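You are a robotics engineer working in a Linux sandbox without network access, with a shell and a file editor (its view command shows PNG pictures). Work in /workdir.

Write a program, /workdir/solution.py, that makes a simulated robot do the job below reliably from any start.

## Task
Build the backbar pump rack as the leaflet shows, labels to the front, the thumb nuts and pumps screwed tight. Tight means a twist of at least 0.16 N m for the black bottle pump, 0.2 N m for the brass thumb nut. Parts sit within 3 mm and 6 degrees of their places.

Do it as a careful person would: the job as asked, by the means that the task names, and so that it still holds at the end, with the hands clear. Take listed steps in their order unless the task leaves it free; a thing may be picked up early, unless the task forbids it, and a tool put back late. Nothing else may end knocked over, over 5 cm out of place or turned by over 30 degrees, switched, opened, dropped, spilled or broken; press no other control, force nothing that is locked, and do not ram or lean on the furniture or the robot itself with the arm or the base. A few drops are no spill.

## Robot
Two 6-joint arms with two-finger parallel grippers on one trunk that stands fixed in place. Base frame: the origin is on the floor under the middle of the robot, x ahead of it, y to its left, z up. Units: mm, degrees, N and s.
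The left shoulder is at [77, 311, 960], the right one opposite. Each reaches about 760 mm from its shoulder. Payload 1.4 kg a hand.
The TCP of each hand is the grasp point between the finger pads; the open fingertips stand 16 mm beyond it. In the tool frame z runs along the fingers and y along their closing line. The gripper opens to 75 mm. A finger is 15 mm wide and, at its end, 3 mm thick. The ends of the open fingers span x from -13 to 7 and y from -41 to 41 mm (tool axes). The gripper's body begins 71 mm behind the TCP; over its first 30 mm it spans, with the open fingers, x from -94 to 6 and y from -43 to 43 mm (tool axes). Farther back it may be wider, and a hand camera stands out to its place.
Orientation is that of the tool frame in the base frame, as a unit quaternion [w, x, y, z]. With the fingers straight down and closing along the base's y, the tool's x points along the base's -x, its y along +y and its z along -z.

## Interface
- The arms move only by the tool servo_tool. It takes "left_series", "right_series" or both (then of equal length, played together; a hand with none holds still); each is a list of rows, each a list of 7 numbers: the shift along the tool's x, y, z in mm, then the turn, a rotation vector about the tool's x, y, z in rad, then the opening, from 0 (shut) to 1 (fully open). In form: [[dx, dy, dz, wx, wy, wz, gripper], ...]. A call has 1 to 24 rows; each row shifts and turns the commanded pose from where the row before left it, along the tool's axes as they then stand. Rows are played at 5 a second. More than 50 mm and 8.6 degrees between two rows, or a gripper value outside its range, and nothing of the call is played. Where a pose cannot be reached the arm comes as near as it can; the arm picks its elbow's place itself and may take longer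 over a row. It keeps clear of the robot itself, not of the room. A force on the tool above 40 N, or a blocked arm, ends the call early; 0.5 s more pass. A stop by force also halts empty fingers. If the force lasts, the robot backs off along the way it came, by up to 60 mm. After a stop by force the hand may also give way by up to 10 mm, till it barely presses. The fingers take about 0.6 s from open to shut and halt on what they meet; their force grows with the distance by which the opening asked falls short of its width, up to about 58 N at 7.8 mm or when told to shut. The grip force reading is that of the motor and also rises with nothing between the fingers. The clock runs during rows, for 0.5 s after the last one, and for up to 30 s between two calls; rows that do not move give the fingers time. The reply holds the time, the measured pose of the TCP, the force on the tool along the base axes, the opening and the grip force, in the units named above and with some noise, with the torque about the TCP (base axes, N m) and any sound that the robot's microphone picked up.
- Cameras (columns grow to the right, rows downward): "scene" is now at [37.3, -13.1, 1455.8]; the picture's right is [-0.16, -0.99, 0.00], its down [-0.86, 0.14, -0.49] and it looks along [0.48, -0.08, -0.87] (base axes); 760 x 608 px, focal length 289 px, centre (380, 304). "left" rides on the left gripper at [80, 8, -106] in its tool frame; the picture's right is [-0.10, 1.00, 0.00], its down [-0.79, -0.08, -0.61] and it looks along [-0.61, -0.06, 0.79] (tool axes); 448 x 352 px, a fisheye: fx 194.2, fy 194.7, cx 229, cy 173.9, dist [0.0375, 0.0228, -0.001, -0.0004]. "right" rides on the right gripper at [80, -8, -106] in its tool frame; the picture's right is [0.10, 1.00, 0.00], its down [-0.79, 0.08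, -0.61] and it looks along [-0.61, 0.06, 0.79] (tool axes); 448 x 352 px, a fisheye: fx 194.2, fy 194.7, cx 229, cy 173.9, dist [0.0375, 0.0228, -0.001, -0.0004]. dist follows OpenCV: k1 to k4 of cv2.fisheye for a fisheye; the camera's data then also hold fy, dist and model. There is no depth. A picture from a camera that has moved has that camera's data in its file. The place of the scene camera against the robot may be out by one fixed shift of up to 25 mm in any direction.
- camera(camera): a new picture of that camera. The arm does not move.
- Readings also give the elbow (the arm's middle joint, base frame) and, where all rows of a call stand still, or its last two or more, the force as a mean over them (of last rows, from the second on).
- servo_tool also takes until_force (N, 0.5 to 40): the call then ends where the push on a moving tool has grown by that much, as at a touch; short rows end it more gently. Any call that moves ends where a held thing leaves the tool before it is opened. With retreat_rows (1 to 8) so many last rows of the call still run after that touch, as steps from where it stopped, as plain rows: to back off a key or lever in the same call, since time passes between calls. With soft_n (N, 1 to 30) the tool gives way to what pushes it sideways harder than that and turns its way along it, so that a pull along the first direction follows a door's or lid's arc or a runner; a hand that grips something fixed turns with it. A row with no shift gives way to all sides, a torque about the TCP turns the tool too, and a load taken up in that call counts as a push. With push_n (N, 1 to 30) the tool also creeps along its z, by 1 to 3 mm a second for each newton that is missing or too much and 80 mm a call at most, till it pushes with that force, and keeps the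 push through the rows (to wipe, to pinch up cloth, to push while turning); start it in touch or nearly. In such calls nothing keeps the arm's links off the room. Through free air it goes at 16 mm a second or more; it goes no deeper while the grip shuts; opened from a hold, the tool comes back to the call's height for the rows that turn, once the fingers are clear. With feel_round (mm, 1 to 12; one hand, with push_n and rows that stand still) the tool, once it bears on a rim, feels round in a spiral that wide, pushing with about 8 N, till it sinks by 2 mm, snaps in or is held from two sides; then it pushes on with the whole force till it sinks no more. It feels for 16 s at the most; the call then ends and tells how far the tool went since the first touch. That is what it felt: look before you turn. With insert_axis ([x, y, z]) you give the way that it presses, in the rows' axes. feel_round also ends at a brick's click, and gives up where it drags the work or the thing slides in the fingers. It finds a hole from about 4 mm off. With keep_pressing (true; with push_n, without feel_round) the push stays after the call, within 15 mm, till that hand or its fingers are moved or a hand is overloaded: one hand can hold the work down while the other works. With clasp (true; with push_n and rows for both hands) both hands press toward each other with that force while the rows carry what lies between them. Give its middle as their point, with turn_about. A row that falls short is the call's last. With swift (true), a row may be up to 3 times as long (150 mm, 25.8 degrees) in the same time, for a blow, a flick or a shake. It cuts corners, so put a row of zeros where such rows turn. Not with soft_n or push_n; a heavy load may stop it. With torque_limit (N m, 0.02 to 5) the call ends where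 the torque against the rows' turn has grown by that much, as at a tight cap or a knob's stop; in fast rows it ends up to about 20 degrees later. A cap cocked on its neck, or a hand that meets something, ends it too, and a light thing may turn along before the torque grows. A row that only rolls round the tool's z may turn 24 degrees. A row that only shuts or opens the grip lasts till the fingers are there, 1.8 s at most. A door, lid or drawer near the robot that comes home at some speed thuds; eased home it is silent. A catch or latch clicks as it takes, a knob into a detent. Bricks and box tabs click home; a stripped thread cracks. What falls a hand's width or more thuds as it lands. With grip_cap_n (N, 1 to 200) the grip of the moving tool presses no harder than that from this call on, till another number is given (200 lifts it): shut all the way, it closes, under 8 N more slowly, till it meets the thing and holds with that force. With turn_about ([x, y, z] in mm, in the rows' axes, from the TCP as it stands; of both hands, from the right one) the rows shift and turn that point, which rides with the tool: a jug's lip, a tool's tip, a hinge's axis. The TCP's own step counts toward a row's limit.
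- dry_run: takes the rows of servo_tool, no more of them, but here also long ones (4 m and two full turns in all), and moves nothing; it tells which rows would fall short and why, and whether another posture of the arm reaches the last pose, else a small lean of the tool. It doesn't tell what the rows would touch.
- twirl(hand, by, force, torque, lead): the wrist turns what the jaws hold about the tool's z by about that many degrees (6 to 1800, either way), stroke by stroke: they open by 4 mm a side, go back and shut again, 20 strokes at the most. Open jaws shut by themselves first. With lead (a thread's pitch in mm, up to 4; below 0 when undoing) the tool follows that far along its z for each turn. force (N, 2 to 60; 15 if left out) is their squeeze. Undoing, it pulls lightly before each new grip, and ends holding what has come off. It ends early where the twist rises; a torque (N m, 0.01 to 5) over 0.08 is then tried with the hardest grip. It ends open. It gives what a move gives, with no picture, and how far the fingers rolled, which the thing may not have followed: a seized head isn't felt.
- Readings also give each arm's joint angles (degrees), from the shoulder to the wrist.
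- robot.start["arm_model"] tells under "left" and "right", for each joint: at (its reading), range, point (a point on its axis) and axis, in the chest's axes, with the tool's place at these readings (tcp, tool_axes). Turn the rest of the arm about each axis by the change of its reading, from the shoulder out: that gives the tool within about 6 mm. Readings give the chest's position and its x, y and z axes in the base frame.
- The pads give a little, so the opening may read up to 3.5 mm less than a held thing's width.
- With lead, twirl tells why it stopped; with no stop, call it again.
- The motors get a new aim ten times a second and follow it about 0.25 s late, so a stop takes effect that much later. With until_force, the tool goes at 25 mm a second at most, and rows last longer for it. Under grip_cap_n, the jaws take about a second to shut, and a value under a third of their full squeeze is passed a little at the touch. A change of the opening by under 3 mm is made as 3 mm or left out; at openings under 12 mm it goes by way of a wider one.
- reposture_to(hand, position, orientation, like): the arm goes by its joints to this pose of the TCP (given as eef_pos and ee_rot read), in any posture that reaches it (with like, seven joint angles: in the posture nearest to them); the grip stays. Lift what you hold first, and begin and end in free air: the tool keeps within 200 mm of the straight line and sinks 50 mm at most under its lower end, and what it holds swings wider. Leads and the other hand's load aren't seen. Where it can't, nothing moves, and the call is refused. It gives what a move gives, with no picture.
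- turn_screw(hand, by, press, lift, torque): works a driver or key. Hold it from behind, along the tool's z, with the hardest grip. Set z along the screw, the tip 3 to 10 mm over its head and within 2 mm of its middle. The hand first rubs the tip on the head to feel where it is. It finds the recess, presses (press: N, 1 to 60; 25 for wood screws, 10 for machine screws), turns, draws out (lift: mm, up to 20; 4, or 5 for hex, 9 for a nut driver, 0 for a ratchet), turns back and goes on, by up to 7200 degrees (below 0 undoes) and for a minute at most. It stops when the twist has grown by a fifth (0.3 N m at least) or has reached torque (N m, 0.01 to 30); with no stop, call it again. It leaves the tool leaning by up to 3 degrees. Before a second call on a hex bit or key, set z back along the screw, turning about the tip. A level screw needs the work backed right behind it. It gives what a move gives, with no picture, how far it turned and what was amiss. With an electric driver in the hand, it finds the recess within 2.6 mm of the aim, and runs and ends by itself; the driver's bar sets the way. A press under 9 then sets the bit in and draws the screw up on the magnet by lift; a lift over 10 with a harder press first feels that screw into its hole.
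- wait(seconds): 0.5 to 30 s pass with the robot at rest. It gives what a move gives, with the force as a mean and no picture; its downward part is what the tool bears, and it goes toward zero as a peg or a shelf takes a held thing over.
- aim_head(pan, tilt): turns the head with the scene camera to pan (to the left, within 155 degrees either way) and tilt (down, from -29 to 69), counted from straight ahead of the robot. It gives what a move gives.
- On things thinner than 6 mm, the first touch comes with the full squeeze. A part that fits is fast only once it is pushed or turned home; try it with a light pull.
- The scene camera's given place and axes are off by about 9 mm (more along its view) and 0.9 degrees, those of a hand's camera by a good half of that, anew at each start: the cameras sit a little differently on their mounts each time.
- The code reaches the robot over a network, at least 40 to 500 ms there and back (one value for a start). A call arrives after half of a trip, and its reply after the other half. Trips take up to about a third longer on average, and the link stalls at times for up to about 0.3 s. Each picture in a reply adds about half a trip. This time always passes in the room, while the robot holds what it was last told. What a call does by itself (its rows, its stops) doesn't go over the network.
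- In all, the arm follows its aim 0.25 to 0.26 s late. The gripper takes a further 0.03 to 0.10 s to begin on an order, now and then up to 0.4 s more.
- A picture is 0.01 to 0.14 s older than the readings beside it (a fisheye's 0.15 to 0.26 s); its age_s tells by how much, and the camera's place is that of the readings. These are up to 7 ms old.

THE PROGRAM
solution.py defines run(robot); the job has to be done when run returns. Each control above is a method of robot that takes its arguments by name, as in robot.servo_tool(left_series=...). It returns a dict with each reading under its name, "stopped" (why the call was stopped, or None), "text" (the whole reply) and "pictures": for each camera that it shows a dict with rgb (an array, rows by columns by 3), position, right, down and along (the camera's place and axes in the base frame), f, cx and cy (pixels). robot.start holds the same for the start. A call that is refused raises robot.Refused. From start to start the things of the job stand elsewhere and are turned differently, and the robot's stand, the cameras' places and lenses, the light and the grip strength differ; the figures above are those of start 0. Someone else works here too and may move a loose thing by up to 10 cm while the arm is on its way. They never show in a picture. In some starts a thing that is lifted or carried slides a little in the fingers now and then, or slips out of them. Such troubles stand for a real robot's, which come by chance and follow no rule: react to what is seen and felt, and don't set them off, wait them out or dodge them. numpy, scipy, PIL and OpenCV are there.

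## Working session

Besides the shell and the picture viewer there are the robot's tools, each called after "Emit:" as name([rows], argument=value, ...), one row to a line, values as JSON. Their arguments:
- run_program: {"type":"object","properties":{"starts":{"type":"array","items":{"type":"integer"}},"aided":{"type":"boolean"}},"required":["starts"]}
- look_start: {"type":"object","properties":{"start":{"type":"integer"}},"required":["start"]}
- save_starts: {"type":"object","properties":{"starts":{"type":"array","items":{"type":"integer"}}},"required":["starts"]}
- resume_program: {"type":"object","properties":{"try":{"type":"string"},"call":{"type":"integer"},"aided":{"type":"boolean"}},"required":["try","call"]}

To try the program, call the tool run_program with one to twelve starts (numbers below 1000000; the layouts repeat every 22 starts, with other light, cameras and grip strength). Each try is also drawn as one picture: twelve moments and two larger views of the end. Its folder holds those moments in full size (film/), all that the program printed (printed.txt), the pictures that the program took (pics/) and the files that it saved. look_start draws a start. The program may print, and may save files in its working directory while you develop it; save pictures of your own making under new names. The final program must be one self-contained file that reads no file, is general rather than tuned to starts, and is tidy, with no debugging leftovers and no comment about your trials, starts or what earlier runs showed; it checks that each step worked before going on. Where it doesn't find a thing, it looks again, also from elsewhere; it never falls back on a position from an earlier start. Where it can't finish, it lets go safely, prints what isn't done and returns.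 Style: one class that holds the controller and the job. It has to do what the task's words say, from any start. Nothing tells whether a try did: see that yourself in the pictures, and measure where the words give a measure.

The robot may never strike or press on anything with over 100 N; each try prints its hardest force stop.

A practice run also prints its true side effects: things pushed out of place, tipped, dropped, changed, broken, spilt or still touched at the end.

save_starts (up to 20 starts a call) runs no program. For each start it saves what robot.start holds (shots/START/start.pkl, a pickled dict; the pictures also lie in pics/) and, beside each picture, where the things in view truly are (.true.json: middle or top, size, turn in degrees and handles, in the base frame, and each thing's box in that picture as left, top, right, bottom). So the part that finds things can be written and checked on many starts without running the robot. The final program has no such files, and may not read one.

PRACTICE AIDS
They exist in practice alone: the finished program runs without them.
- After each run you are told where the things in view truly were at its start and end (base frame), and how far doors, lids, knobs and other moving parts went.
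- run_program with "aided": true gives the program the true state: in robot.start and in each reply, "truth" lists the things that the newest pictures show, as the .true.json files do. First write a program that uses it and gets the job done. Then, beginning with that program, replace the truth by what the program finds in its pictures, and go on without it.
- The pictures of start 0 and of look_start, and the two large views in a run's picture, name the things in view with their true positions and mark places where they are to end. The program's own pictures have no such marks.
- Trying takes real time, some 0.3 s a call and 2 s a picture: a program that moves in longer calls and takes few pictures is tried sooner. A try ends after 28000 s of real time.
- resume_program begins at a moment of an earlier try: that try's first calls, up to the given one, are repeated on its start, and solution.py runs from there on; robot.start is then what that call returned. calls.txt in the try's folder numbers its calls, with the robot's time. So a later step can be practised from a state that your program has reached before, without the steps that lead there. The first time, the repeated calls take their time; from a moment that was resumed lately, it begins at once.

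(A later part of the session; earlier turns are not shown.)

```bash
cd /workdir && cat src/40_fitting.py src/42_fallen.py
```

```text
# ------------------------------------------------------------------ fitting shapes to pictures

BLOOM = 0.58  # pixels by which a bright face eats into a black one


def ramp(value, start, end):
    return np.clip((value - start) / (end - start), 0, 1)


def likeness(rgb, colour):
    """How well pixels go with a colour, from 0 to 1."""
    red, green, blue = np.moveaxis(np.log(rgb.astype(np.float32) + 6), -1, 0)
    warm, cool = red - green, blue - green
    if colour == "purple":
        return ramp(cool, -0.05, 0.25) * ramp(warm, 0.08, 0.22)
    if colour == "green":
        return ramp(warm, 0.0, -0.25) * ramp(cool, -0.1, -0.25)
    if colour == "orange":
        lit = ramp(np.exp(red) - np.exp(blue), 105, 135) * ramp(np.exp(red) - np.exp(green), 40, 58)
        return np.maximum(lit, ramp(warm - cool, 0.72, 1.0) * ramp(warm, 0.27, 0.35))
    if colour == "tan":
        return ramp(warm - cool, 0.4, 0.68)
    if colour == "brass":
        return np.maximum(ramp(cool + 1.5 * warm, -0.1, -0.3) * ramp(warm, -0.15, -0.05), 0.5 * ramp(green, 5.4, 5.5))
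    if colour == "wood":
        return ramp(warm - cool, 0.25, 0.45)
    grey = ramp(np.hypot(warm, cool), 0.3, 0.17)
    if colour == "black":
        return ramp(green, 4.9, 4.4) * np.maximum(grey, ramp(green, 4.1, 3.6))
    return grey * (ramp(green, 4.3, 4.9) if colour == "white" else ramp(green, 3.7, 4.2))


def hidden(points, eye, planes, own=False):
    """Whether solids lie between points and the eye; own solids don't hide what lies in them."""
    if not len(planes) or not len(points):
        return np.zeros(len(points), bool)
    flat = planes.reshape(-1, 4).astype(np.float32)
    outside = points.astype(np.float32) @ flat[:, :3].T - flat[:, 3]
    rate = unit(eye - points).astype(np.float32) @ flat[:, :3].T
    meet = (-outside / np.where(np.abs(rate) < 1e-6, 1e-6, rate)).reshape(len(points), *planes.shape[:2])
    entering = (rate <= -1e-6).reshape(meet.shape)
    enter, leave = np.where(entering, meet, -1e6).max(2), np.where(entering, 1e6, meet).min(2)
    distance = np.linalg.norm(eye - points, axis=1, keepdims=True)
    return np.any((enter < leave) & ((enter if own else leave) > 0.8) & (enter < distance) & (leave < distance), 1)


def contour(part, view, blockers):
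    """The part's edges that the view should show: points, pixels, outward pixel normals, pixels per mm."""
    samples, eye = part.shape.samples, view.pose[:3, 3]
    direction, face, other = (samples[:, i:i + 3] @ part.pose[:3, :3].T for i in (3, 6, 9))
    axis, radius = apply(part.pose, samples[:, :3]), samples[:, 12]
    out = unit(np.cross(direction, eye - axis))
    out *= np.where(np.sum(out * (face * (radius[:, None] >= 0) + other), 1, keepdims=True) < 0, -1, 1)
    facing = [np.sum(f * unit(eye - axis - radius[:, None] * f), 1) for f in (face, other)]
    shows = np.select([radius > 0, radius < 0], [facing[0] * facing[1] <= 0, facing[0] > 0.25], np.maximum(*facing) > 0.05)
    slope = np.clip(radius / np.linalg.norm(np.cross(direction, eye - axis), axis=1), 0, 0.9)[:, None]
    toward = unit(eye - axis - direction * np.sum(direction * (eye - axis), 1, keepdims=True))
    points = axis + radius[:, None] * (out * np.sqrt(1 - slope ** 2) + toward * slope)
    pixels = view.project(points)
    index = np.flatnonzero(shows & view.inside(pixels))
    index = index[~hidden(points[index], eye, part.planes(-0.3), own=True)]
    others = [b.planes(-0.3) for b in blockers if b is not part] + [view.blind]
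    index = index[~hidden(points[index], eye, np.concatenate(others))]
    points, pixels = points[index], pixels[index]
    motion = np.stack([view.project(points + 0.05 * e) - pixels for e in np.eye(3)], -1) / 0.05
    along = np.einsum("nij,nj->ni", motion, direction[index])
    normal = unit(along[:, ::-1] * [1, -1])
    gain = np.einsum("ni,nij->nj", normal, motion)
    sign = np.where(np.sum(gain * out[index], 1, keepdims=True) < 0, -1, 1)
    return index, points, pixels, normal * sign, gain * sign


def edge_strength(view, pixels, normal, reach, colour):
    """How much of an edge there is at half-pixel steps across each sample."""
    steps = np.arange(-2 * reach - 4, 2 * reach + 5)[None, :, None] / 2
    across = (pixels[:, None] + steps * normal[:, None]).astype(np.float32)
    along = (normal[:, None, ::-1] * [1, -1]).astype(np.float32)
    rgb = view.rgb.astype(np.float32)
    profile = sum(cv2.remap(rgb, across + k * along, None, cv2.INTER_CUBIC, borderMode=cv2.BORDER_REPLICATE)
                  for k in (-1.1, 0, 1.1)).clip(0) / 3
    slope = 2 * np.sqrt(np.mean(ndimage.gaussian_filter1d(profile, 1.1, axis=1, order=1) ** 2, 2))[:, 4:-4]
    peak = np.ones(slope.shape, bool)
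    peak[:, [0, -1]] = False
    peak[:, 1:-1] = (slope[:, 1:-1] >= slope[:, :-2]) & (slope[:, 1:-1] > slope[:, 2:])
    before, after = np.roll(slope, 1, 1), np.roll(slope, -1, 1)
    place = steps[:, 4:-4, 0] + 0.25 * (before - after) / np.minimum(before + after - 2 * slope, -1e-6)
    light = profile.mean(2) + 1
    place += BLOOM * (light[:, 7:-1] - light[:, 1:-7]) / (light[:, 7:-1] + light[:, 1:-7])
    gate = likeness(profile, "tan" if colour == "orange" else colour) if colour else np.ones(light.shape)
    gate = (0.15 + 0.85 * np.maximum(gate[:, 1:-7], gate[:, 2:-6])) * view.inside(across[:, 4:-4])
    return np.where(peak, place, 0), peak * gate * slope ** 2 / (slope ** 2 + 7 ** 2) * (slope > 2.5)


def fit(loose, parts, views, blockers=(), rounds=3):
    """Moves what is loose till the parts' edges lie on those in the views.

    loose lists groups as (parts or views, the frame they move in, spread of that twist).
    Gives for each part the share and the number of its samples that were found, and the twists' doubt.
    """
    spread = np.concatenate([group[2] for group in loose]) + 1e-4
    state, random = np.zeros(len(spread)), np.random.default_rng(0)
    for stage in range(rounds):
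        sights = [(part, view, *contour(part, view, list(parts) + list(blockers))) for part in parts for view in views]
        sights = [s for s in sights if len(s[2])]
        if not sights:
            return np.zeros(len(parts)), np.zeros(len(parts)), spread
        slope = np.concatenate([np.hstack([
            (any(part is m for m in members) - any(view is m for m in members))
            * np.c_[gain @ frame[:3, :3], np.radians(np.cross(points - frame[:3, 3], gain)) @ frame[:3, :3]]
            for members, frame, _ in loose]) for part, view, _, points, _, _, gain in sights])
        width = np.percentile(np.linalg.norm(slope * spread, axis=1), 80) if stage == 0 else 0
        reach = int(np.clip(2.5 * width + 3, 3 if stage > 1 else 5, 40))
        place, strength = map(np.concatenate, zip(*[
            edge_strength(view, pixels, normal, reach, part.shape.colour) for part, view, _, _, pixels, normal, _ in sights]))
        step = search(slope, strength, spread, width, random) if width > 0.8 else np.zeros(len(spread))
        for blur in (1.2, 1.0, 0.8, 0.6, 0.5, 0.5):
            miss = place - (slope @ step)[:, None]
            belief = strength * np.exp(-0.5 * (miss / blur) ** 2)
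            best = belief.argmax(1)[:, None]
            weight, miss = (np.take_along_axis(a, best, 1)[:, 0] for a in (belief, miss))
            normal = slope.T @ (weight[:, None] * slope) + np.diag(spread ** -2)
            step += np.linalg.solve(normal, slope.T @ (weight * miss) - (state + step) / spread ** 2)
        state += step
        for (members, frame, _), twist in zip(loose, step.reshape(-1, 6)):
            for member in members:
                member.pose = frame @ from_twist(twist) @ inverse(frame) @ member.pose
    owner = np.concatenate([np.full(len(s[2]), [p is s[0] for p in parts].index(True)) for s in sights])
    found = np.bincount(owner, (strength * (np.abs(place - (slope @ step)[:, None]) < 0.9)).max(1), len(parts))
    return found / np.maximum(np.bincount(owner, minlength=len(parts)), 1), found, np.sqrt(np.diag(np.linalg.inv(normal)))


def search(slope, strength, spread, width, random):
    """The step that puts most samples on edges, by drawing ever closer round the best so far."""
    rows = random.permutation(len(slope))[:400]
    slope, strength, middle = slope[rows], strength[rows], strength.shape[1] // 2
    steps, scale = random.normal(size=(1500, len(spread))) * spread, 1.0
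    while True:
        blur = max(0.7, 0.3 * width * scale)
        table = strength.copy()
        for k in range(1, int(5 * blur)):
            near = strength[:, k:], strength[:, :-k]
            for into, source in zip((table[:, :-k], table[:, k:]), near):
                np.maximum(into, source * np.exp(-0.125 * (k / blur) ** 2), out=into)
        table[:, [0, -1]] = table.mean(1, keepdims=True)
        column = np.clip(np.rint(2 * steps @ slope.T).astype(int) + middle, 0, 2 * middle)
        score = table[np.arange(len(rows)), column].sum(1) - np.sum((steps / spread) ** 2, 1) * len(rows) / 400
        best = steps[np.argsort(-score)[:25]]
        if width * scale < 0.5:
            return best[0]
        scale *= 0.55
        steps = np.r_[best, np.repeat(best, 24, 0) + random.normal(size=(600, len(spread))) * spread * scale * 0.5]


@functools.cache
def template(shape):
    """Points within a shape, and points in a band round it, by which to know it from above."""
    if shape is SHAPES["rack"]:
        along, across = np.linspace(-128, 128, 14), np.linspace(-68, 68, 7)
        return grid(across, along, 8), np.r_[grid(across, (-146, 146), 8), grid((-88, 110), along, 8)]
    if shape is SHAPES["leaflet"]:
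        tip, heights = turn(1, LEAFLET_LEAN), (30, 90, 150, 280)
        return (apply(tip, grid(0, np.linspace(-198, 198, 9), heights)),
                apply(tip, np.r_[grid(0, (-224, 224), heights), grid(0, np.linspace(-198, 198, 6), 325)]))
    random = np.random.default_rng(0)
    bounds = shape.bounds[shape.bounds[:, 1, 2] > 1]
    low, high = bounds[:, 0].min(0), bounds[:, 1].max(0)
    flat = high[2] < 30
    points = random.uniform(low - [10, 10, 0], high + [10, 10, 0], (6000, 3))
    points[:, 2] = min(high[2], 12) - 1 if flat else np.clip(np.round(points[:, 2] / 15) * 15, 15, high[2] - 4)
    outside = (points @ shape.solids[..., :3].transpose(0, 2, 1) - shape.solids[:, None, :, 3]).max(2).min(0)
    within = np.all((points[:, :2] > low[:2]) & (points[:, :2] < high[:2]), 1)
    return points[within if flat else outside < 0][:80], points[~within & (outside > 3)][:80]


def guesses(views, shape, height, known, middle, reach, yaws, count=4, cell=4):
    """The likeliest upright poses of a shape at a height, by its colour in what the known parts leave of the views."""
    inner, outer = (points + height * Z for points in template(shape))
    margin = int(np.linalg.norm(np.r_[inner, outer][:, :2], axis=1).max() / cell) + 2
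    size = (2 * np.asarray(reach) / cell).astype(int) + 1
    xs, ys = (middle[i] - reach[i] + cell * np.arange(-margin, size[i] + margin) for i in (0, 1))
    masks = [(likeness(view.rgb, shape.colour), view.open_sight(known)) for view in views]

    @functools.cache
    def level(z):
        cells = np.stack(np.broadcast_arrays(xs[:, None], ys, z), -1).astype(np.float32)
        total, weights = 0.01, 0.1
        for view, (like, clear) in zip(views, masks):
            pixels = view.project(cells).astype(np.float32)
            weight = cv2.remap(clear, pixels, None, cv2.INTER_NEAREST) * 1e5 / np.sum((cells - view.pose[:3, 3]) ** 2, -1)
            total, weights = total + weight * cv2.remap(like, pixels, None, cv2.INTER_LINEAR), weights + weight
        return (total / weights).astype(np.float32)

    def mean_at(points):
        cells = np.rint(points[:, :2] / cell).astype(int) + margin
        return sum(level(round(z))[i:i + size[0], j:j + size[1]] for (i, j), z in zip(cells, points[:, 2])) / len(points)

    score = np.array([mean_at(apply(turn(2, yaw), inner)) - mean_at(apply(turn(2, yaw), outer)) for yaw in yaws])
    found, apart = [], int(24 / cell)
    for _ in range(count):
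        k, i, j = np.unravel_index(score.argmax(), score.shape)
        found.append((score[k, i, j], flat_pose(xs[i + margin], ys[j + margin], height, yaws[k])))
        score[:, max(i - apart, 0):i + apart + 1, max(j - apart, 0):j + apart + 1] = -1
    return found



# ------------------------------------------------------------------ finding parts that lie anyhow

class Field:
    """Values in the cells of a box."""

    def __init__(self, low, high, cell, value=0.0):
        self.low, self.cell = np.asarray(low, float), cell
        self.points = np.stack(np.meshgrid(*map(np.arange, low, high, [cell] * 3), indexing="ij"), -1).astype(np.float32)
        self.values = np.full(self.points.shape[:3], value, np.float32)

    def index(self, points):
        return np.rint((points - self.low) / self.cell).astype(int).clip(0, np.subtract(self.values.shape, 1))

    def at(self, points):
        return self.values[tuple(np.moveaxis(self.index(points), -1, 0))]


def room_field(parts, low, high, enough):
    """How far each cell of a box is from the parts, up to what is enough."""
    field = Field(low, high, 4, enough)
    for part in parts:
        for wire, planes in zip(part.shape.wires, part.planes()):
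            corners = apply(part.pose, wire)
            box = tuple(map(slice, field.index(corners.min(0) - enough), field.index(corners.max(0) + enough) + 1))
            field.values[box] = np.minimum(field.values[box], (field.points[box] @ planes[:, :3].T - planes[:, 3]).max(-1))
    return field


def depth_map(view, planes):
    """How far each pixel's ray goes before it meets a solid."""
    height, width = view.rgb.shape[:2]
    pixels = np.stack(np.meshgrid(np.arange(2, width, 4), np.arange(2, height, 4)), -1)
    rays, depth = view.bearings(pixels) @ view.pose[:3, :3].T, np.full(pixels.shape[:2], 2000.0)
    for solid in planes:
        rate = rays @ solid[:, :3].T + 1e-9
        meet = (solid[:, 3] - solid[:, :3] @ view.pose[:3, 3]) / rate
        enter, leave = np.where(rate < 0, meet, 0).max(-1), np.where(rate > 0, meet, 2000).min(-1)
        depth = np.where(enter < leave, np.minimum(depth, enter), depth)
    return cv2.resize(depth.astype(np.float32), (width, height), interpolation=cv2.INTER_NEAREST)


def colour_mask(rgb, colour):
    """The likeness of pixels to a colour; on bottles and tags the print counts as that colour."""
    like = likeness(rgb, colour).astype(np.float32)
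    if colour in COLOURS:
        within = np.zeros_like(like)
        for outline in cv2.findContours((like > 0.5).astype(np.uint8), cv2.RETR_EXTERNAL, cv2.CHAIN_APPROX_SIMPLE)[0]:
            cv2.fillConvexPoly(within, cv2.convexHull(outline), 1)
        like = np.maximum(like, within * cv2.dilate(likeness(rgb, "white").astype(np.float32), np.ones((3, 3))))
    return like


def colour_field(views, colour, known, low, high, cell):
    """How well each cell of a box goes with a colour, in those views in which known parts don't hide or mimic it."""
    field, planes = Field(low, high, cell), np.concatenate([part.planes() for part in known])
    alike = [part for part in known if part.shape.colour == colour or {colour, part.shape.colour} == {"grey", "white"}]
    points, total, weights = field.points.reshape(len(field.points), -1, 3), 0.2, 0.6
    for view in views:
        pixels, distance = view.project(points).astype(np.float32), np.linalg.norm(points - view.pose[:3, 3], axis=-1)
        sight = cv2.remap(view.open_sight(alike) * depth_map(view, planes), pixels, None, cv2.INTER_NEAREST)
        seen = (distance < sight) & (points[..., 2] > 0)
        total, weights = total + seen * cv2.remap(colour_mask(view.rgb, colour), pixels, None, cv2.INTER_LINEAR), weights + seen
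    field.values[:] = (total / weights).reshape(field.values.shape) ** 2
    return field


@functools.cache
def shell(shape):
    """Points within a shape, but not in its trim, and points in a layer round it."""
    own = shape.bounds[:, 1, 2] > (1 if shape.trim else -np.inf)
    solids, low, high = shape.solids[own], shape.bounds[own, 0].min(0), shape.bounds[own, 1].max(0)
    points = np.random.default_rng(0).uniform(low - 10, high + 10, (8000, 3))
    outside = (points @ solids[..., :3].transpose(0, 2, 1) - solids[:, None, :, 3]).max(2).min(0)
    beyond = np.any((points < low) | (points > high), 1) | (shape is not SHAPES["pan"])
    return points[outside < 0][:100], points[beyond & (outside > 3) & (outside < 10)][:140]


def contrast(shape, fields, poses):
    """How much more of its colours there is within a shape than round it, at each pose; it can't float or sink in."""
    def layer(shape):
        inner, outer = (fields[shape.colour].at(apply(poses, points)).mean(-1) for points in shell(shape))
        return inner - outer

    gap = fields["room"].at(apply(poses, shell(shape)[0])).min(-1)
    return layer(shape) + (0.6 * layer(shape.trim) if shape.trim else 0) - 0.02 * (np.abs(gap - 2) - 5).clip(0)


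def random_turns(random, count, spread):
    turns = np.tile(np.eye(4), (count, 1, 1))
    turns[:, :3, :3] = Rotation.from_rotvec(random.normal(size=(count, 3)) * spread, degrees=True).as_matrix()
    return turns


def likely_poses(shape, fields, rests, each):
    """So many poses for each way of resting, or of leaning near it, at which a shape stands out by its colours."""
    random, field, inner = np.random.default_rng(0), fields[shape.colour], shell(shape)[0]
    odds = (field.values - ndimage.uniform_filter(field.values, int(80 / field.cell))).clip(0).ravel().astype(float) ** 4 + 1e-12
    size, found = np.ptp(shape.skin, axis=0).max(), []
    for rest in rests:
        poses = turn(2, random.uniform(0, 360, 8000)) @ random_turns(random, 8000, 12) @ rest
        anchors = field.points.reshape(-1, 3)[random.choice(len(odds), 8000, p=odds / odds.sum())]
        poses[:, :3, 3] += anchors - np.einsum("nij,nj->ni", poses[:, :3], np.c_[random.choice(inner, 8000), np.ones(8000)])
        for pose in poses[np.argsort(-contrast(shape, fields, poses))[:each]]:
            for scale in np.geomspace(1, 0.15, 10):
                middle = shift(*apply(pose, inner.mean(0)))
                moves = shift(*random.normal(size=(3, 200)) * 5 * scale) @ random_turns(random, 200, (5 + 400 / size) * scale)
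                trials = np.r_[[pose], middle @ moves @ inverse(middle) @ pose]
                scores = contrast(shape, fields, trials)
                pose = trials[scores.argmax()]
            found.append((scores.max(), pose))
    return sorted(found, key=lambda pair: -pair[0])


def print_shown(part, views, blockers):
    """By how much the print on a part's front is paler than its ground; None where no view shows it."""
    printed, plain = (apply(part.pose, points) for points in part.shape.printed)
    planes, paleness = np.concatenate([p.planes() for p in blockers]), []
    for view in views:
        if unit(view.pose[:3, 3] - printed.mean(0)) @ part.pose[:3, 0] < -0.3:
            covers = np.r_[planes, view.blind]
            shown = [view.project(p[~hidden(p, view.pose[:3, 3], covers, own=True) & view.inside(view.project(p))]) for p in (printed, plain)]
            if min(map(len, shown)) > len(printed) / 2:
                levels = [np.log(view.rgb[tuple(np.rint(pixels).astype(int).T[::-1])].min(1) + 10.0).mean() for pixels in shown]
                paleness.append((levels[0] - levels[1], np.linalg.norm(view.pose[:3, 3] - printed.mean(0)) ** -3))
    return np.average([p for p, _ in paleness], weights=[w for _, w in paleness]) if paleness else None


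SIX_WAYS = np.r_[turn(1, np.array([0, 90, 180, 270])), turn(0, np.array([90, 270]))]
```

```bash
cd /workdir && cat src/45_grips.py src/60_survey.py
```

```text
# ------------------------------------------------------------------ how parts are handled

PAD = np.array([0, 0, 8.0])  # the middle of the fingers' pads; a tilted finger ends about 10 lower
TILTS, ALL_TILTS, ROUND = np.r_[-25, np.arange(15, 86, 5.0)], np.arange(-180, 180, 10.0), np.arange(-180, 180, 7.5)


# A point of a part for the middle of the pads, the azimuths of the tool, the part's width there, how much
# wider the fingers open, a penalty, and by how much the whole hand leans about the part's y.
Hold = collections.namedtuple("Hold", "point azimuths width play penalty lean", defaults=(0, 0))


class Handling:
    """The grips for a kind of part, and the heights by which it is taken and put.

    lift takes the part clear of where it lies, depth is the way from the mouth of its place to its seat, and
    slack its room in that mouth. over is the height of what else it passes above the mouth, tail how far it
    reaches below its origin, fall how far above its seat it may be let go, and aside how far it has to be
    drawn back for the camera to see past it. short is by how much it is aimed short of its place, and
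    slide how far it may slide in the fingers. A part with a thread has a torque, a pitch and so many turns.
    relay is the handling by which it is left somewhere for a new grip, upright or in one of its other rests.
    twins are the turns that leave its outline as it is.
    """

    def __init__(self, shape, holds, lift, depth, slack, force, tilt=42, past=0.0, stands=True, over=0.0, tail=0.0,
                 fall=4.0, aside=0.0, short=0.4, slide=7.0, torque=None, pitch=0, turns=0, relay_holds=(), rests=(), twins=()):
        self.shape, self.lift, self.depth, self.slack, self.force, self.stands = SHAPES[shape], lift, depth, slack, force, stands
        self.over, self.tail, self.fall, self.aside, self.short, self.slide = over, tail, fall, aside, short, slide
        self.torque, self.pitch, self.turns = torque, pitch, turns
        self.rests, self.twins = np.array([np.eye(4), *rests]), np.array([np.eye(4), *twins])
        relay = self.relay = copy.copy(self)
        relay.depth, relay.over, relay.slack, relay.fall, relay.torque = 0, 0, 2, 7, None
        self.set_grips(holds, TILTS, ((TILTS - tilt) / 17) ** 2, past)
        relay.set_grips([hold._replace(azimuths=[a for a in hold.azimuths if a % 15 == 0]) for hold in (*holds, *relay_holds)],
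                        ALL_TILTS, np.minimum(((ALL_TILTS - tilt) / 17) ** 2, 4), past)

    def set_grips(self, holds, tilts, costs, past):
        rows = np.array([(*hold.point, azimuth, tilt, cost, *hold[2:])
                         for hold in holds for azimuth in hold.azimuths for tilt, cost in zip(tilts, costs)])
        x, y, z, azimuths, tilts, costs, self.widths, plays, penalties, leans = rows.T
        self.grips = shift(x, y, z) @ turn(1, leans) @ turn(2, azimuths) @ shift(past) @ pointing(0, tilts) @ shift(*-PAD)
        self.openings, self.penalties = self.widths + plays, penalties + costs

    def closing(self):
        """For each grip, whether the gripper keeps clear of the part till it closes."""
        def gap(grip, opening):
            gripper = Part("gripper", gripper_shape(round(opening)), np.eye(4))
            return clearance([gripper], [grip], [Part("load", self.shape, np.eye(4))], floor=False)[0]

        return np.array([gap(grip, width + 4) > 0.5 and gap(grip, opening) > 0.5
                         for grip, width, opening in zip(self.grips, self.widths, self.openings)])

    def from_above(self, pose):
        """For each grip, whether it can close on the part at a pose, from above and with a fairly level closing line."""
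        back, across, along = (pose[2, :3] @ self.grips[:, :3, :3]).T
        return self.closing & (back < 0.75) & (np.abs(across) < 0.85) & (along < 0)

    def rise(self, pose):
        """How far up the part has to go from a pose to be free."""
        return self.lift + self.tail * upright(pose)


def lying(height, middle, rolls):
    """Rests with a part's axis level at a height, rolled about it."""
    return shift(z=height) @ turn(1, 90) @ turn(2, np.array(rolls, float)) @ shift(z=-middle)


def flipped(height, *axes):
    return [shift(z=height / 2) @ turn(axis, 180) @ shift(z=-height / 2) for axis in axes]


ALONG, SQUARE = (-90, 90), (-180, -90, 0, 90)
HANDLING = {
    "bottle": Handling("green bottle", [Hold((0, 0, 112), ROUND, 23, 22), Hold((0, 0, 112), ROUND, 23, 9, 6)],
                       30, BLOCK_TOP - BASE_TOP, 1.5, 45, past=4, fall=8, rests=lying(23.2, 58, SQUARE), twins=[turn(2, 90)],
                       relay_holds=[Hold((0, 0, z), SQUARE, 46.4, play, abs(z - 60) / 10 - play / 3)
                                    for z in (40, 60, 80) for play in (9, 18)]),
    "keeper": Handling("keeper", [Hold((0, y, z - abs(lean) / 7), ALONG, 40, 12, abs(y) / 25 + abs(lean) / 10 + 3 * (z - 7.2), lean)
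                                  for y in (-108, -36, 0, 36, 108) for lean in (-15, -8, 0, 8, 15) for z in (7.2, 11)[:1 + (lean == 0)]],
                       25, STUD_TOP - POST_TOP, 1.1, 50, tilt=35, stands=False,
                       over=BASE_TOP + NECK_TOP - STUD_TOP, fall=7, aside=65, twins=flipped(PLATE, 1)),
    "nut": Handling("nut", [Hold((0, 0, 12.5), ROUND, 25.5, 16)], 25, STUD_TOP - POST_TOP - PLATE, 1.0, 50,
                    short=1.1, slide=3.5, torque=0.32, pitch=1, turns=6.3, rests=[*flipped(13, 1), *lying(12.7, 9, ROUND[::4])],
                    relay_holds=[Hold((0, 0, z), ROUND, 25.5, play, 5 - play / 3) for z in (1.9, 9) for play in (7, 14)]),
    "pump": Handling("pump", [Hold((0, 0, 13.2), ROUND, 32, 16)], 12, NECK_TOP - COLLAR_SEAT, 1.2, 45, stands=False, tail=TUBE,
                     short=0.7, torque=0.27, pitch=3, turns=3, rests=lying(16, -10, (-120, 120)),
                     relay_holds=[Hold((0, 0, 13.2), ROUND, 32, 7, 4), Hold((0, 0, 38), ROUND, 22.6, 12, 4)]
                     + [Hold((0, 0, z), ROUND, 4.6, 14, 4) for z in (-40, -80)]),
    "pan": Handling("pan", [Hold((0, side * 98.5, 14.7), (0, 180), 2.5, 9, 3) for side in (-1, 1)]
                    + [Hold((side * 23.2, y, 14.7), ALONG, 2.5, 9, abs(y) / 40) for side in (-1, 1) for y in (-60, -30, 0, 30, 60)]
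                    + [Hold((0, y, 14.7), ALONG, 49, 9, abs(y) / 40 - 2) for y in (-70, -40, 0, 40, 70)], 25, 9, 1.7, 40, fall=3),
    "grate": Handling("grate", [Hold((0, 0, 22.5), ROUND, 12.4, 16)], 25, 13.6, 1.7, 40),
    "tag": Handling("green tag", [Hold((0, 0, 27), (0,), 50, 12), Hold((0, 0, 27), ALONG, 5, 12, 5), Hold((-7.6, 0, 27), (0,), 50, 12, 6)],
                    25, RAIL_TOP - BASE_TOP, 0.8, 25, stands=False, rests=lying(2.3, 18, (0, 180)), twins=flipped(36, 0, 1, 2),
                    relay_holds=[Hold((x, 0, z), (0, 180), 50, 12, 1) for x in (-8.7, 0, 8.7) for z in (12, 24)]
                    + [Hold((x, y, 18), ALONG, 36, 12, 2, 90) for x in (-8.7, 8.7) for y in (-12, 12)]),
}


def kind_of(name):
    return next(kind for kind in HANDLING if kind in name)


FIRST_TWIST = 45.0  # by which a thread is started
RELAY_COST = 6.0  # what one more change of grip takes from a plan's worth
STEP = 7.5  # between the grips round a part
RAISED = shift(z=8)  # open fingers go round a part this much higher, over its neighbours
JITTER = (0.25, 0.25, 0.25, 0.05, 0.05, 0.05)  # how far one picture's camera may be from where it is reckoned
PLAY = (0.3, 0.3, 0.1, 0.05, 0.05, 0.15)  # how far a part may have shifted in the rack since the last picture
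Plan = collections.namedtuple("Plan", "name hand grip width opening goal worth")


def copy_of(part):
    return Part(part.name, part.shape, part.pose)


def landing_spots(how):
    """Where to try a part, ahead of and beside the middle of its place, the likeliest first.

    The camera judges distance worst, and a part that is pressed on a rim slides ahead by itself.
    """
    spots = grid(1.3 * np.arange(-3, 4), 1.0 * np.arange(-2, 3)) * max(how.slack, 1)
    spots = spots[np.argsort(np.linalg.norm(spots / [1.7, 1], axis=1) + 0.01 * spots[:, 0])]
    return np.r_[spots[:1], spots[:5], spots[:19]] - [how.short, 0]


def nozzle_zone(tool):
    """The angles from straight ahead between which a pump's nozzle is in the way of a closing finger."""
    return 1.37 * (180 - lean_of(tool)) - 14, 150


def first_grip(tools, pump):
    """The first of some tool poses, but for the last, at which the fingers close clear of a pump's nozzle."""
    ahead, (low, high) = (inverse(pump) @ tools[:-1])[:, :3, 2], nozzle_zone(tools[0])
    angle = np.abs(np.degrees(np.arctan2(ahead[:, 1], -ahead[:, 0])))
    return np.minimum(angle - low, high - angle).clip(0).argmin()


def assembly_steps():
    """For each step of the leaflet: the like parts that will do, the part that takes one, and its seats on that."""
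    either_way, any_way = turn(2, np.array([0, 180])), turn(2, np.arange(0, 360, 30))
    row = list(zip(COLOURS, (PITCH, 0, -PITCH)))
    rolled = np.concatenate([shift(POCKET_X, 0, POST_TOP + roll / 4) @ turn(1, -roll) @ either_way for roll in (0, 6)])
    return [*(([f"{colour} bottle"], "rack", shift(POCKET_X, y, BASE_TOP) @ either_way) for colour, y in row),
            (["keeper"], "rack", rolled),
            *((["nut 1", "nut 2"], "rack", shift(POCKET_X, y, POST_TOP + PLATE) @ any_way) for y in (POST_Y, -POST_Y)),
            *((["pump 1", "pump 2", "pump 3"], f"{COLOURS[i]} bottle", shift(z=COLLAR_SEAT)[None]) for i in (2, 1, 0)),
            (["pan"], "rack", shift(PAN_X, 0, BASE_TOP) @ either_way),
            (["grate"], "pan", shift(z=2) @ either_way),
            *(([f"{colour} tag"], "rack", shift(SLOT_X, y, BASE_TOP)[None]) for colour, y in row)]


    # -------------------------------------------------------------- finding things

    def reframe(self, pose, views):
        """Makes a pose the origin."""
        for hand in SIDE:
            self.base[hand] = inverse(pose) @ self.base[hand]
        for thing in list(views) + list(self.parts.values()):
            thing.pose = inverse(pose) @ thing.pose

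    def others(self, *names):
        return [part for name, part in self.parts.items() if name not in names]

    def blockers(self, *names):
        """What may hide the named parts."""
        return self.others(*names) + [TABLE]

    def find(self, name, views, height=0.0, middle=(40, 0), reach=(280, 440), yaws=None, least=0.0):
        """Looks for a part that stands upright at a height, wherever no other part is."""
        shape, others = SHAPES[name.rstrip(" 123")], self.blockers(name)
        length, width = np.ptp(shape.skin, axis=0)[[1, 0]]
        yaws = np.arange(0, 180, 4 if length > 100 else 15 if length > 1.5 * width else 22.5) if yaws is None else yaws
        known = [part for part in others if part.shape.colour]
        best, most = None, least
        for score, pose in guesses(views, shape, height, known, middle, reach, yaws):
            part = Part(name, shape, pose)
            (share,), (count,), _ = fit([([part], pose, [3, 3, 1, 0, 0, 2 + 400 / length])], [part], views, others)
            core = apply(part.pose, template(shape)[0])
            free = all(depth_in(core, other.planes()) > -1 for other in known)
            if free and score > 0.08 and share > 0.18 and score * share > most:
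                best, most = part, score * share
        if best is None:
            raise Trouble(f"the {name} is not in sight")
        self.parts[name] = best
        self.say("found", name, most, to_twist(best.pose))
        best.pose = flat_pose(*best.pose[:3, 3], wrap(yaw_of(best.pose), 180))
        if "bottle" in name or "pump" in name:
            self.find_turn(best, views, np.arange(0, 180 if "bottle" in name else 360, 22.5))
        return best

    def find_turn(self, part, views, turns):
        """Tries turns of a part about its axis, for its label or its nozzle, and keeps the best."""
        trials = [Part(part.name, part.shape, pose) for pose in part.pose @ turn(2, turns)]
        spread, others = [1, 1, 0.5, 0, 0, 7.5], self.blockers(part.name)
        fits = [fit([([trial], trial.pose, spread)], [trial], views, others, 2) for trial in trials]
        score = [count[0] * share[0] for share, count, _ in fits]
        part.pose = trials[np.argmax(score)].pose

    def scene_view(self):
        view = View(self.robot.camera(camera="scene")["pictures"]["scene"])
        view.pose = self.base["left"] @ view.pose
        return view

    def set_support(self, name, carried, views):
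        """Puts the stand or the holder under the row of three that it carries."""
        row = np.array([self.parts[n].pose[:2, 3] for n in carried])
        along = np.linalg.svd(row - row.mean(0))[2][0]
        pose = flat_pose(*row.mean(0), 0, wrap(np.degrees(np.arctan2(along[1], along[0])) - 90 * (name == "holder"), 180))
        self.parts[name] = Part(name, SHAPES[name], pose)

    def survey(self):
        for hand in SIDE:
            self.swing(hand, PARKED)
        self.resync(hand)
        scene = self.scene_view()
        score, pose = guesses([scene], SHAPES["rack"], 0, [], (500, 0), (300, 600), np.arange(-60, 61, 5), 1, 6)[0]
        self.reframe(pose, [])
        tours = {hand: self.take_tour(hand) for hand in SIDE}
        for hand in SIDE:
            self.find_mount(hand, tours[hand])
        views = tours["left"] + tours["right"]
        self.calibrate(views)
        for aside in (8, -8):
            with contextlib.suppress(Trouble):
                return self.find_all(views)
            views += [view for hand in SIDE for view in self.take_tour(hand, aside)]
        self.find_all(views)

    def find_all(self, views):
        rack = Part("rack", SHAPES["rack"], guesses(views, SHAPES["rack"], 0, [], (0, 0), (70, 70), np.arange(-12, 13, 2), 1)[0][1])
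        for spread in ([5, 5, 7, 0.5, 0.7, 1.5], [1, 1, 1, 0.5, 0.5, 0.5]):
            share = fit([([rack], rack.pose, spread)], [rack], views)[0][0]
        self.say("rack", share)
        if share < 0.4:
            raise Trouble("the rack is not in sight")
        self.parts = {"rack": rack, "deck": Part("deck", SHAPES["deck"], self.base["right"])}
        self.reframe(rack.pose, views)
        self.find("leaflet", views, 0, (150, 0), (60, 120), np.arange(-12, 13, 3))
        pumps, tags = [f"pump {n}" for n in (1, 2, 3)], [f"{colour} tag" for colour in COLOURS]
        for name in pumps:
            self.find(name, views, STAND_TOP, yaws=np.arange(0, 360, 45))
        self.set_support("stand", pumps, views)
        for colour in COLOURS:
            self.find(f"{colour} bottle", views, yaws=np.arange(0, 90, 22.5))
        keeper = self.find("keeper", views, REST_TOP)
        self.parts["rest"] = Part("rest", SHAPES["rest"], keeper.pose @ shift(z=-REST_TOP))
        for name in ("pan", "grate"):
            self.find(name, views)
        for name in tags:
            self.find(name, views, HOLDER_FLOOR)
        self.set_support("holder", tags, views)
        holder = self.parts["holder"]
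        fit([([holder], holder.pose, [2, 2, 0.5, 0, 0, 1.5])], [holder], views, self.blockers("holder"))
        for name in tags:
            slot = np.round(apply(inverse(holder.pose), self.parts[name].pose[:3, 3])[1] / PITCH)
            self.parts[name].pose = holder.pose @ shift(0, slot * PITCH, HOLDER_FLOOR)
        for name in ("nut 1", "nut 2"):
            self.find(name, views, yaws=[0])
        for name, part in self.parts.items():
            if name not in ("rest", "rack", "deck", *tags):
                fit([([part], part.pose, [1.5, 1.5, 1, 0, 0, 2])], [part], views, self.blockers(name))
        self.mark_area()

    def mark_area(self):
        """Notes the corners of that part of the table over which the parts are spread."""
        points = np.concatenate([apply(part.pose, part.shape.skin) for part in self.others("leaflet", "deck")])
        self.area = np.array([points.min(0)[:2], points.max(0)[:2]])

    def say(self, *words):
        pass
```

```bash
cd /workdir && cat src/50_control.py
```

```text
# ------------------------------------------------------------------ the robot

TABLE_HEIGHT = 740.0
PARKED = np.array([-60.0, 0, 88, 80, 90, 0])
WRIST_TINT = np.array([1.035, 1, 0.937])
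# Where each hand takes its first pictures: bearing from the rack's, distance, height, azimuth, tilt, roll.
TOUR = ((45, 250, 270, -15, 5, 0), (38, 370, 270, -50, 35, 20), (28, 460, 280, -50, 50, -15),
        (12, 445, 300, 10, 55, 25), (5, 340, 270, 35, 20, -20), (-14, 330, 260, 35, 10, 25),
        (-7, 490, 270, 55, 45, 0), (6, 510, 250, 0, 35, -25), (20, 330, 330, -20, 40, 0))


class Trouble(Exception):
    """A step that did not work; it may be tried again."""


class Stopped(Trouble):
    """A move that the robot has ended early."""


class Friction:
    """Learns by how much an arm's joints trail their commands, and which way each last moved."""

    def __init__(self):
        self.edges, self.heading = FRICTION.copy(), np.zeros(6)

    def lead(self, side):
        """The command's lead for joints on the verge of going back (side -1) or forth (1), or in between."""
        return self.edges[0] + (side + 1) / 2 * (self.edges[1] - self.edges[0])

    def side(self, trailing):
        return np.clip(2 * (trailing - self.edges[0]) / np.maximum(self.edges[1] - self.edges[0], 0.2) - 1, -1, 1)

    def learn(self, trailing, moving):
        miss = np.clip(trailing - self.lead(self.heading), -0.6, 0.6) * moving
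        self.edges = self.edges + miss * (0.2 + np.outer([-0.1, 0.1], self.heading))
        middle = (self.edges - FRICTION).mean(0)
        self.edges = FRICTION + middle.clip(-1.1, 1.1) + (self.edges - FRICTION - middle).clip(-0.35, 0.35)

    def centre(self):
        """Forgets most of what was learnt of an error in the command."""
        self.edges = self.edges - 0.7 * (self.edges - FRICTION).mean(0)


class RackBuilder:
    """Poses are in the rack's frame, with z = 0 on the table, once the survey has found the rack."""

    def __init__(self, robot):
        self.robot, self.reply = robot, robot.start
        self.aim = {hand: self.read_pose(hand) for hand in SIDE}
        self.opening = dict.fromkeys(SIDE, OPEN)
        self.base = {hand: shift(z=-TABLE_HEIGHT) for hand in SIDE}
        self.zeros = {hand: np.zeros(6) for hand in SIDE}
        self.mount = {hand: inverse(self.aim[hand]) @ View(robot.start["pictures"][hand]).pose for hand in SIDE}
        self.friction, self.balance = {hand: Friction() for hand in SIDE}, dict.fromkeys(SIDE, 1.0)
        self.parts, self.held, self.built = {}, dict.fromkeys(SIDE), ["rack"]
        self.tried, self.lost, self.wanted, self.area = [], {}, None, None

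    # -------------------------------------------------------------- where the hands are

    def read_pose(self, hand):
        pose = shift(*self.reply[f"{hand}_eef_pos"])
        pose[:3, :3] = Rotation.from_quat(self.reply[f"{hand}_ee_rot"], scalar_first=True).as_matrix()
        return pose

    def gap(self, hand):
        return self.reply[f"{hand}_opening"]

    def read_joints(self, hand):
        """The joint angles that agree best with the readings of both the joints and the pose."""
        joints, read = np.delete(self.reply[f"{hand}_joint angles"], 2), self.read_pose(hand)
        pose = forward(hand, joints)
        slope, miss = jacobian(hand, joints, pose[:3, 3]), np.r_[read[:3, 3] - pose[:3, 3], to_twist(read @ inverse(pose))[3:]]
        return joints + np.linalg.solve(slope.T @ slope + np.eye(6), slope.T @ miss)

    def trailing(self, hand):
        return solve_arm(hand, self.aim[hand])[0] - self.read_joints(hand)

    def link_angles(self, hand):
        """Joint readings with bending and backlash added, but without the errors of the joints' zeros."""
        joints = self.read_joints(hand)
        return joints + sag(hand, joints) - BACKLASH * self.friction[hand].heading

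    def joints(self, hand):
        return self.link_angles(hand) + self.zeros[hand]

    def tool(self, hand, joints=None):
        return self.base[hand] @ forward(hand, self.joints(hand) if joints is None else joints)

    def reach(self, hand, poses):
        """Joint angles for poses of the tool, and how much the arm has to spare there."""
        joints, spare = solve_arm(hand, inverse(self.base[hand]) @ poses)
        read = joints - self.zeros[hand]
        return joints, np.minimum(spare, 2 * np.minimum(read - JOINT_MIN, JOINT_MAX - read).min(-1))

    def look(self, hand):
        view = View(self.robot.camera(camera=hand)["pictures"][hand], hand)
        view.joints, view.opening, view.mount = self.link_angles(hand), self.gap(hand), self.mount[hand]
        view.pose = self.tool(hand) @ view.mount
        view.tint(self.balance[hand])
        return view

    # -------------------------------------------------------------- moving

    def play(self, hand, aims, openings=None, **options):
        """Sends commanded poses, one a row, with the opening in mm for each; tells whether all were within reach."""
        openings = np.broadcast_to(self.opening[hand] if openings is None else openings, len(aims))
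        rows, stretch, reached = [], 3 if options.get("swift") else 1, True
        for aim, opening in zip(aims, openings):
            for pose in between(self.aim[hand], aim, 48 * stretch, 8.3 * stretch):
                twist = to_twist(inverse(self.aim[hand]) @ pose)
                twist *= np.abs(twist * [1, 1, 1, 10, 10, 10]).max() > 0.08  # only a row of zeros waits for the fingers
                step, spin = twist[:3].round(1), np.radians(twist[3:]).round(4)  # as fine as the robot takes them
                rows.append([*step.tolist(), *spin.tolist(), float(np.clip(opening / OPEN, 0, 1))])
                self.aim[hand] = self.aim[hand] @ from_twist(np.r_[step, np.degrees(spin)])
        for i in range(0, len(rows), 24):
            try:
                self.reply = self.robot.servo_tool(**{f"{hand}_series": rows[i:i + 24]}, **options)
            except self.robot.Refused as refusal:
                self.resync(hand)
                raise Trouble(f"a move of the {hand} arm was refused: {refusal}") from None
            self.opening[hand] = OPEN * rows[i:i + 24][-1][6]
            reached &= "out of reach" not in self.reply["text"]
            if self.reply["stopped"]:
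                reason = self.reply["stopped"]
                self.resync(hand)
                raise Stopped(f"the {hand} arm {reason}")
        if not reached:
            self.resync(hand)
        return reached

    def drive(self, hand, path, free=True, **options):
        """Takes the joints along a path of true angles, each led by its friction; free says that nothing is touched.

        A joint that is to stand still gets a command in the middle of its friction, which holds it best.
        """
        friction, read = self.friction[hand], self.read_joints(hand)
        steps = np.diff(np.r_[[self.joints(hand)], path], axis=0)
        side = friction.side(self.trailing(hand)) * steps.any(0)
        heading, run, commands = friction.heading, np.zeros(6), []
        for joints, step in zip(path, steps):
            side, heading = (np.clip(state + step / 0.12, -1, 1) for state in (side, heading))
            run = np.clip(run + step / 0.3, -1, 1)
            commands.append(joints - self.zeros[hand] - sag(hand, joints) + BACKLASH * heading + friction.lead(side))
        free &= self.play(hand, forward(hand, np.clip(commands, JOINT_MIN - 1, JOINT_MAX + 1)), **options)
        for _ in range(3):
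            if free and np.abs(self.trailing(hand)).max() > 2:  # the arm may still be on its way
                self.play(hand, [self.aim[hand]] * 2)
        moving, moved = (np.abs(run) > 0.9) & (run * side > 0.8), self.read_joints(hand) - read
        friction.heading = np.where(moving, np.sign(run), np.clip(friction.heading + moved / BACKLASH, -1, 1))
        self.note_drive(hand, path, run, side, free)
        if free and np.abs(self.trailing(hand)).max() > 3.5:
            lag = to_twist(inverse(self.read_pose(hand)) @ self.aim[hand])
            self.resync(hand)
            if np.linalg.norm(lag[:3]) > 14 or np.linalg.norm(lag[3:]) > 3.5:
                raise Trouble(f"something holds the {hand} arm up")
        elif free and np.abs(self.trailing(hand)).max() < 2:
            friction.learn(self.trailing(hand), moving | ~steps.any(0) & (np.abs(moved) > 0.3))

    def note_drive(self, *a):
        pass

    def follow(self, hand, poses, **options):
        joints, spare = self.reach(hand, np.asarray(poses))
        if spare.min() < -5:
            raise Trouble(f"the {hand} arm can't reach that far")
        self.drive(hand, joints, **options)

    def resync(self, hand):
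        """Makes the commands known again; what ends one arm's move also sets the other's command to where it is."""
        for arm in sorted(SIDE, key=lambda arm: arm == hand):
            self.friction[arm].centre()
            for lead in (self.friction[arm].lead(0) * (arm == hand), 0):
                pose = self.aim[arm] = forward(arm, np.clip(self.read_joints(arm) + lead, JOINT_MIN, JOINT_MAX))
                quaternion = Rotation.from_matrix(pose[:3, :3]).as_quat(scalar_first=True)
                with contextlib.suppress(self.robot.Refused):
                    self.reply = self.robot.reposture_to(hand=arm, position=pose[:3, 3].tolist(), orientation=quaternion.tolist())
                    break

    def glide(self, hand, goal, step=12, **options):
        self.follow(hand, between(self.tool(hand), goal, step, 6), **options)

    def swing(self, hand, joints):
        """Goes by the joints, through air that is known to be free."""
        start = self.joints(hand)
        count = int(np.abs(joints - start).max() / 4.5) + 2
        self.drive(hand, np.linspace(start, joints, count)[1:])

    def slopes(self, hand, spot):
        """The shift of a spot (tool frame) and the turn of the tool, per degree of each joint."""
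        joints = self.joints(hand)
        return np.kron(np.eye(2), self.base[hand][:3, :3]) @ jacobian(hand, joints, apply(forward(hand, joints), spot))

    def nudge(self, hand, steps):
        """Moves single joints by small steps, each with a run-up from above or from the side that it last came from."""
        way = np.where([1, 0, 0, 0, 1, 1] * (self.friction[hand].heading < 0), -1, 1)
        start = way * np.minimum(way * steps - RUN_UP, 0) * (steps != 0)
        self.drive(hand, self.joints(hand) + start + np.outer([0, 0, 0.4, 0.7, 0.88, 1], steps - start))

    def settle(self, hand, goal, spot, enough, hover=0.0, length=0.0):
        """Trims joints till a spot (tool frame) is where the goal pose has it; gives the miss that is left.

        With hover the spot stays that high, at the place from which a dip takes it there.
        length is that of a part whose ends have to be in place too.
        """
        usual = np.array([1, 1, 0.7, 0.12, 0.12, 0.08]) + np.radians(length) * np.array([0, 0, 0, 0.1, 0, 0.5])
        for trial in range(9):
            slope, tool = self.slopes(hand, spot), self.tool(hand)
            miss = np.r_[apply(goal, spot) - apply(tool, spot), to_twist(goal @ inverse(tool))[3:]]
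            rise, height = slope[2], -miss[2]
            if hover:
                slope, miss = slope - np.outer(slope[:, 1], rise / rise[1]), miss + slope[:, 1] * height / rise[1]
            weights = np.maximum(usual, np.linalg.norm(miss[3:]) > 2.8)
            error = np.linalg.norm(weights * miss)
            steps = best_steps(weights[:, None] * slope, weights * miss) * (error > enough * (1 + trial / 8))
            if hover and not -5.5 < height + rise @ steps - hover < 7:
                steps[1] = (hover - height - rise @ steps) / rise[1]
            self.say("  settle", trial, height, miss, steps)
            if trial == 8 or not steps.any():
                return error
            self.nudge(hand, steps)

    def dip(self, hand, spot, depth):
        """Lowers a spot (tool frame) by the shoulder joint alone, or lifts it."""
        shares = np.linspace(0, 1, int(max(depth / 2.5, -depth / 5)) + 2)[1:]
        step = np.eye(6)[1] * -depth / self.slopes(hand, spot)[2, 1]
        self.drive(hand, self.joints(hand) + np.outer(shares, step), free=depth < 0)

    def set_opening(self, hand, opening, **options):
        self.play(hand, [self.aim[hand]], opening, **options)

    # -------------------------------------------------------------- keeping clear

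    def obstacles(self, hand, without=()):
        other = next(h for h in SIDE if h != hand)
        away = list(without) + [self.held[hand] and self.held[hand].name]
        return ([part for name, part in self.parts.items() if name not in away]
                + [Part("other hand", gripper_shape(round(self.gap(other)), 20), self.tool(other))])

    def riding(self, hand, opening=None):
        """The gripper and what it holds, in the tool's frame."""
        opening = max(self.gap(hand), self.opening[hand]) if opening is None else opening
        return [Part("gripper", gripper_shape(round(opening), 4), np.eye(4))] + [p for p in [self.held[hand]] if p]

    def arm_gap(self, hand, joints, obstacles):
        """The gap between the obstacles and the forearm with the link that follows it."""
        elbow, knee, wrist = (apply(self.base[hand], frame[:3, 3]) for frame in links(hand, joints)[2:5])
        points = np.r_[np.linspace(elbow, knee, 6)[2:], np.linspace(knee, wrist, 3)[1:]]
        return depth_in(points, np.concatenate([p.planes() for p in obstacles])) - 42

    def detours(self, hand, pose):
        """Joint angles for the pose and for poses above it, drawn back toward the shoulder."""
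        back = unit((apply(self.base[hand], shoulder(hand)) - pose[:3, 3]) * [1, 1, 0])
        found = [self.reach(hand, pose)[0]]
        for lift, pull in ((30, 0), (70, 0), (120, 0), (170, 0), (30, 50), (80, 60), (140, 60), (200, 70), (150, 140), (260, 150)):
            joints, spare = self.reach(hand, shift(*(lift * Z + pull * back)) @ pose @ turn(1, np.array([0, -8, -16])))
            found += list(joints[spare > 3][:1])
        return found

    def travel(self, hand, goal):
        """Takes the hand to a pose by the shortest way found that keeps clear of everything."""
        moving, obstacles, start = self.riding(hand), self.obstacles(hand), self.tool(hand)
        ends = np.array([start, goal])
        room = clearance(moving, ends, obstacles)
        stops = self.detours(hand, start), self.detours(hand, goal)

        def length(a, b):
            return np.abs(b - a) @ [9, 8, 7, 3.5, 3, 2] / 1.8

        @functools.cache
        def leg(a, b):
            a, b = stops[a[0]][a[1]], stops[b[0]][b[1]]
            path = np.linspace(a, b, int(length(a, b) / 9) + 2)[1:]
            poses = self.tool(hand, path)
            apart = np.linalg.norm(poses[:, None, :3, 3] - ends[:, :3, 3], axis=2)
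            gaps = clearance(moving, poses, obstacles)
            return path, gaps, np.min(gaps - np.minimum(18, np.min(room - 1.5 + 0.25 * apart, 1)))

        routes = sorted(itertools.product(range(len(stops[0])), range(len(stops[1]))), key=lambda r: sum(
            map(length, (stops[0][0], stops[0][r[0]], stops[1][r[1]]), (stops[0][r[0]], stops[1][r[1]], stops[1][0]))))
        best, margin = None, -12
        for i, j in routes:
            legs = [((0, 0), (0, i)), ((1, j), (1, 0)), ((0, i), (1, j))]
            if all(leg(*pair)[2] > margin for pair in legs):
                best, margin = [leg(*legs[k]) for k in (0, 2, 1)], min(leg(*pair)[2] for pair in legs)
                if margin >= 0:
                    break
        if best is None or min(b[1].min() for b in best) < min(1, room.min() - 2):
            raise Trouble(f"no free way for the {hand} hand")
        path, gaps = (np.concatenate([b[k] for b in best]) for k in (0, 1))
        path, gaps = np.r_[[stops[0][0]], path], np.r_[room[0], gaps]
        strides = np.r_[0, np.maximum(length(path[:-1], path[1:]), 1e-3)]
        covered = np.cumsum(strides)
        speed = np.minimum(np.clip(1.6 * ndimage.minimum_filter1d(gaps, 3), 10, 40), 10 + np.minimum(covered, covered[-1] - covered))
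        clock = np.cumsum(strides / speed)
        ticks = np.linspace(0, clock[-1], int(clock[-1]) + 2)[1:]
        self.drive(hand, np.transpose([np.interp(ticks, clock, column) for column in path.T]))

    def park(self, hand):
        self.travel(hand, self.tool(hand, PARKED))

    # -------------------------------------------------------------- calibration

    def camera_pose(self, hand, link_angles, errors):
        seat = shift(*shoulder(hand)) @ from_twist(errors[12:]) @ shift(*-shoulder(hand))
        return self.base[hand] @ seat @ forward(hand, link_angles + errors[:6]) @ self.mount[hand] @ from_twist(errors[6:12])

    def find_mount(self, hand, views):
        """Seats the camera on its gripper by the outline of the fingers, and balances its colours by the wrist."""
        steady = copy.copy(views[0])
        steady.rgb = np.percentile([view.rgb for view in views], 60, axis=0).astype(np.uint8)
        wrist = steady.rgb[-27:-7, 200:260].mean((0, 1)) + 6
        self.balance[hand] = np.clip(wrist[1] * WRIST_TINT / wrist, 0.85, 1.18)
        for view in views + [steady]:
            view.tint(self.balance[hand])
        steady.pose, steady.mount = self.mount[hand], None
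        fingers = Part("fingers", finger_outline(), np.eye(4))
        share = fit([([steady], shift(*steady.pose[:3, 3]), [5, 4, 5, 0.4, 0.4, 0.4])], [fingers], [steady])[0]
        if share[0] < 0.35:
            raise Trouble(f"the {hand} camera doesn't see its fingers")
        self.mount[hand] = steady.pose
        for view in views:
            view.pose, view.mount = self.tool(hand, view.joints) @ steady.pose, steady.pose

    def calibrate(self, views):
        """Finds the errors of the joints' zeros and of the seats from features that the pictures share."""
        features = [find_features(view, ndimage.binary_erosion(view.open_sight(), iterations=3)) for view in views]
        matches = {(i, j): match_features(features[i][1], features[j][1])
                   for i, j in itertools.combinations(range(len(views)), 2)
                   if views[i].pose[:3, 2] @ views[j].pose[:3, 2] > 0.5}
        count, own = len(views), {"left": slice(0, 18), "right": slice(18, 36)}
        spread = np.r_[ERROR_SPREAD, ERROR_SPREAD, np.tile([0.3, 0.3, 0.3, 0.06, 0.06, 0.06], count)]
        state = np.zeros(len(spread))
        for tolerance in (0.12, 0.05, 0.015, 0.006):
            points, *sightings = landmarks(views, [f[0] for f in features], matches, tolerance)
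            if len(points) < 100:
                raise Trouble("the hand cameras see too little to calibrate the arms")
            for _ in range(6):
                slope = np.c_[np.zeros((6 * count, 36)), np.eye(6 * count)]
                for i, view in enumerate(views):
                    first, *nudged = (self.camera_pose(view.hand, view.joints, state[own[view.hand]] + nudge)
                                      for nudge in np.r_[np.zeros((1, 18)), 0.01 * np.eye(18)])
                    slope[6 * i:6 * i + 6, own[view.hand]] = np.transpose([to_twist(inverse(first) @ p) for p in nudged]) / 0.01
                normal, pull, follow, self.error = reduce_bundle(views, points, *sightings)
                step = np.linalg.solve(slope.T @ normal @ slope + np.diag(spread ** -2), slope.T @ pull - state / spread ** 2)
                state, points = state + step, follow(slope @ step)
                for view, twist in zip(views, state[36:].reshape(-1, 6)):
                    view.pose = self.camera_pose(view.hand, view.joints, state[own[view.hand]]) @ from_twist(twist)
        for hand in SIDE:
            errors = state[own[hand]]
            self.base[hand] = self.base[hand] @ shift(*shoulder(hand)) @ from_twist(errors[12:]) @ shift(*-shoulder(hand))
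            self.zeros[hand], self.mount[hand] = errors[:6], self.mount[hand] @ from_twist(errors[6:12])
        self.state, self.points = state, len(points)

    def take_tour(self, hand, aside=0.0):
        """Pictures of the table from high above it, in many postures; aside turns the whole tour inward."""
        middle = apply(self.base[hand], shoulder(hand)) * [1, 1, 0]
        toward, side, views = np.degrees(np.arctan2(-middle[1], -middle[0])), SIDE[hand], []
        for bearing, distance, height, azimuth, tilt, roll in TOUR:
            pose = shift(*middle) @ turn(2, toward + side * (bearing - aside)) @ shift(distance, 0, height)
            self.swing(hand, self.reach(hand, pose @ pointing(side * azimuth, tilt) @ turn(2, roll))[0])
            views.append(self.look(hand))
        self.swing(hand, PARKED)
        return views
```

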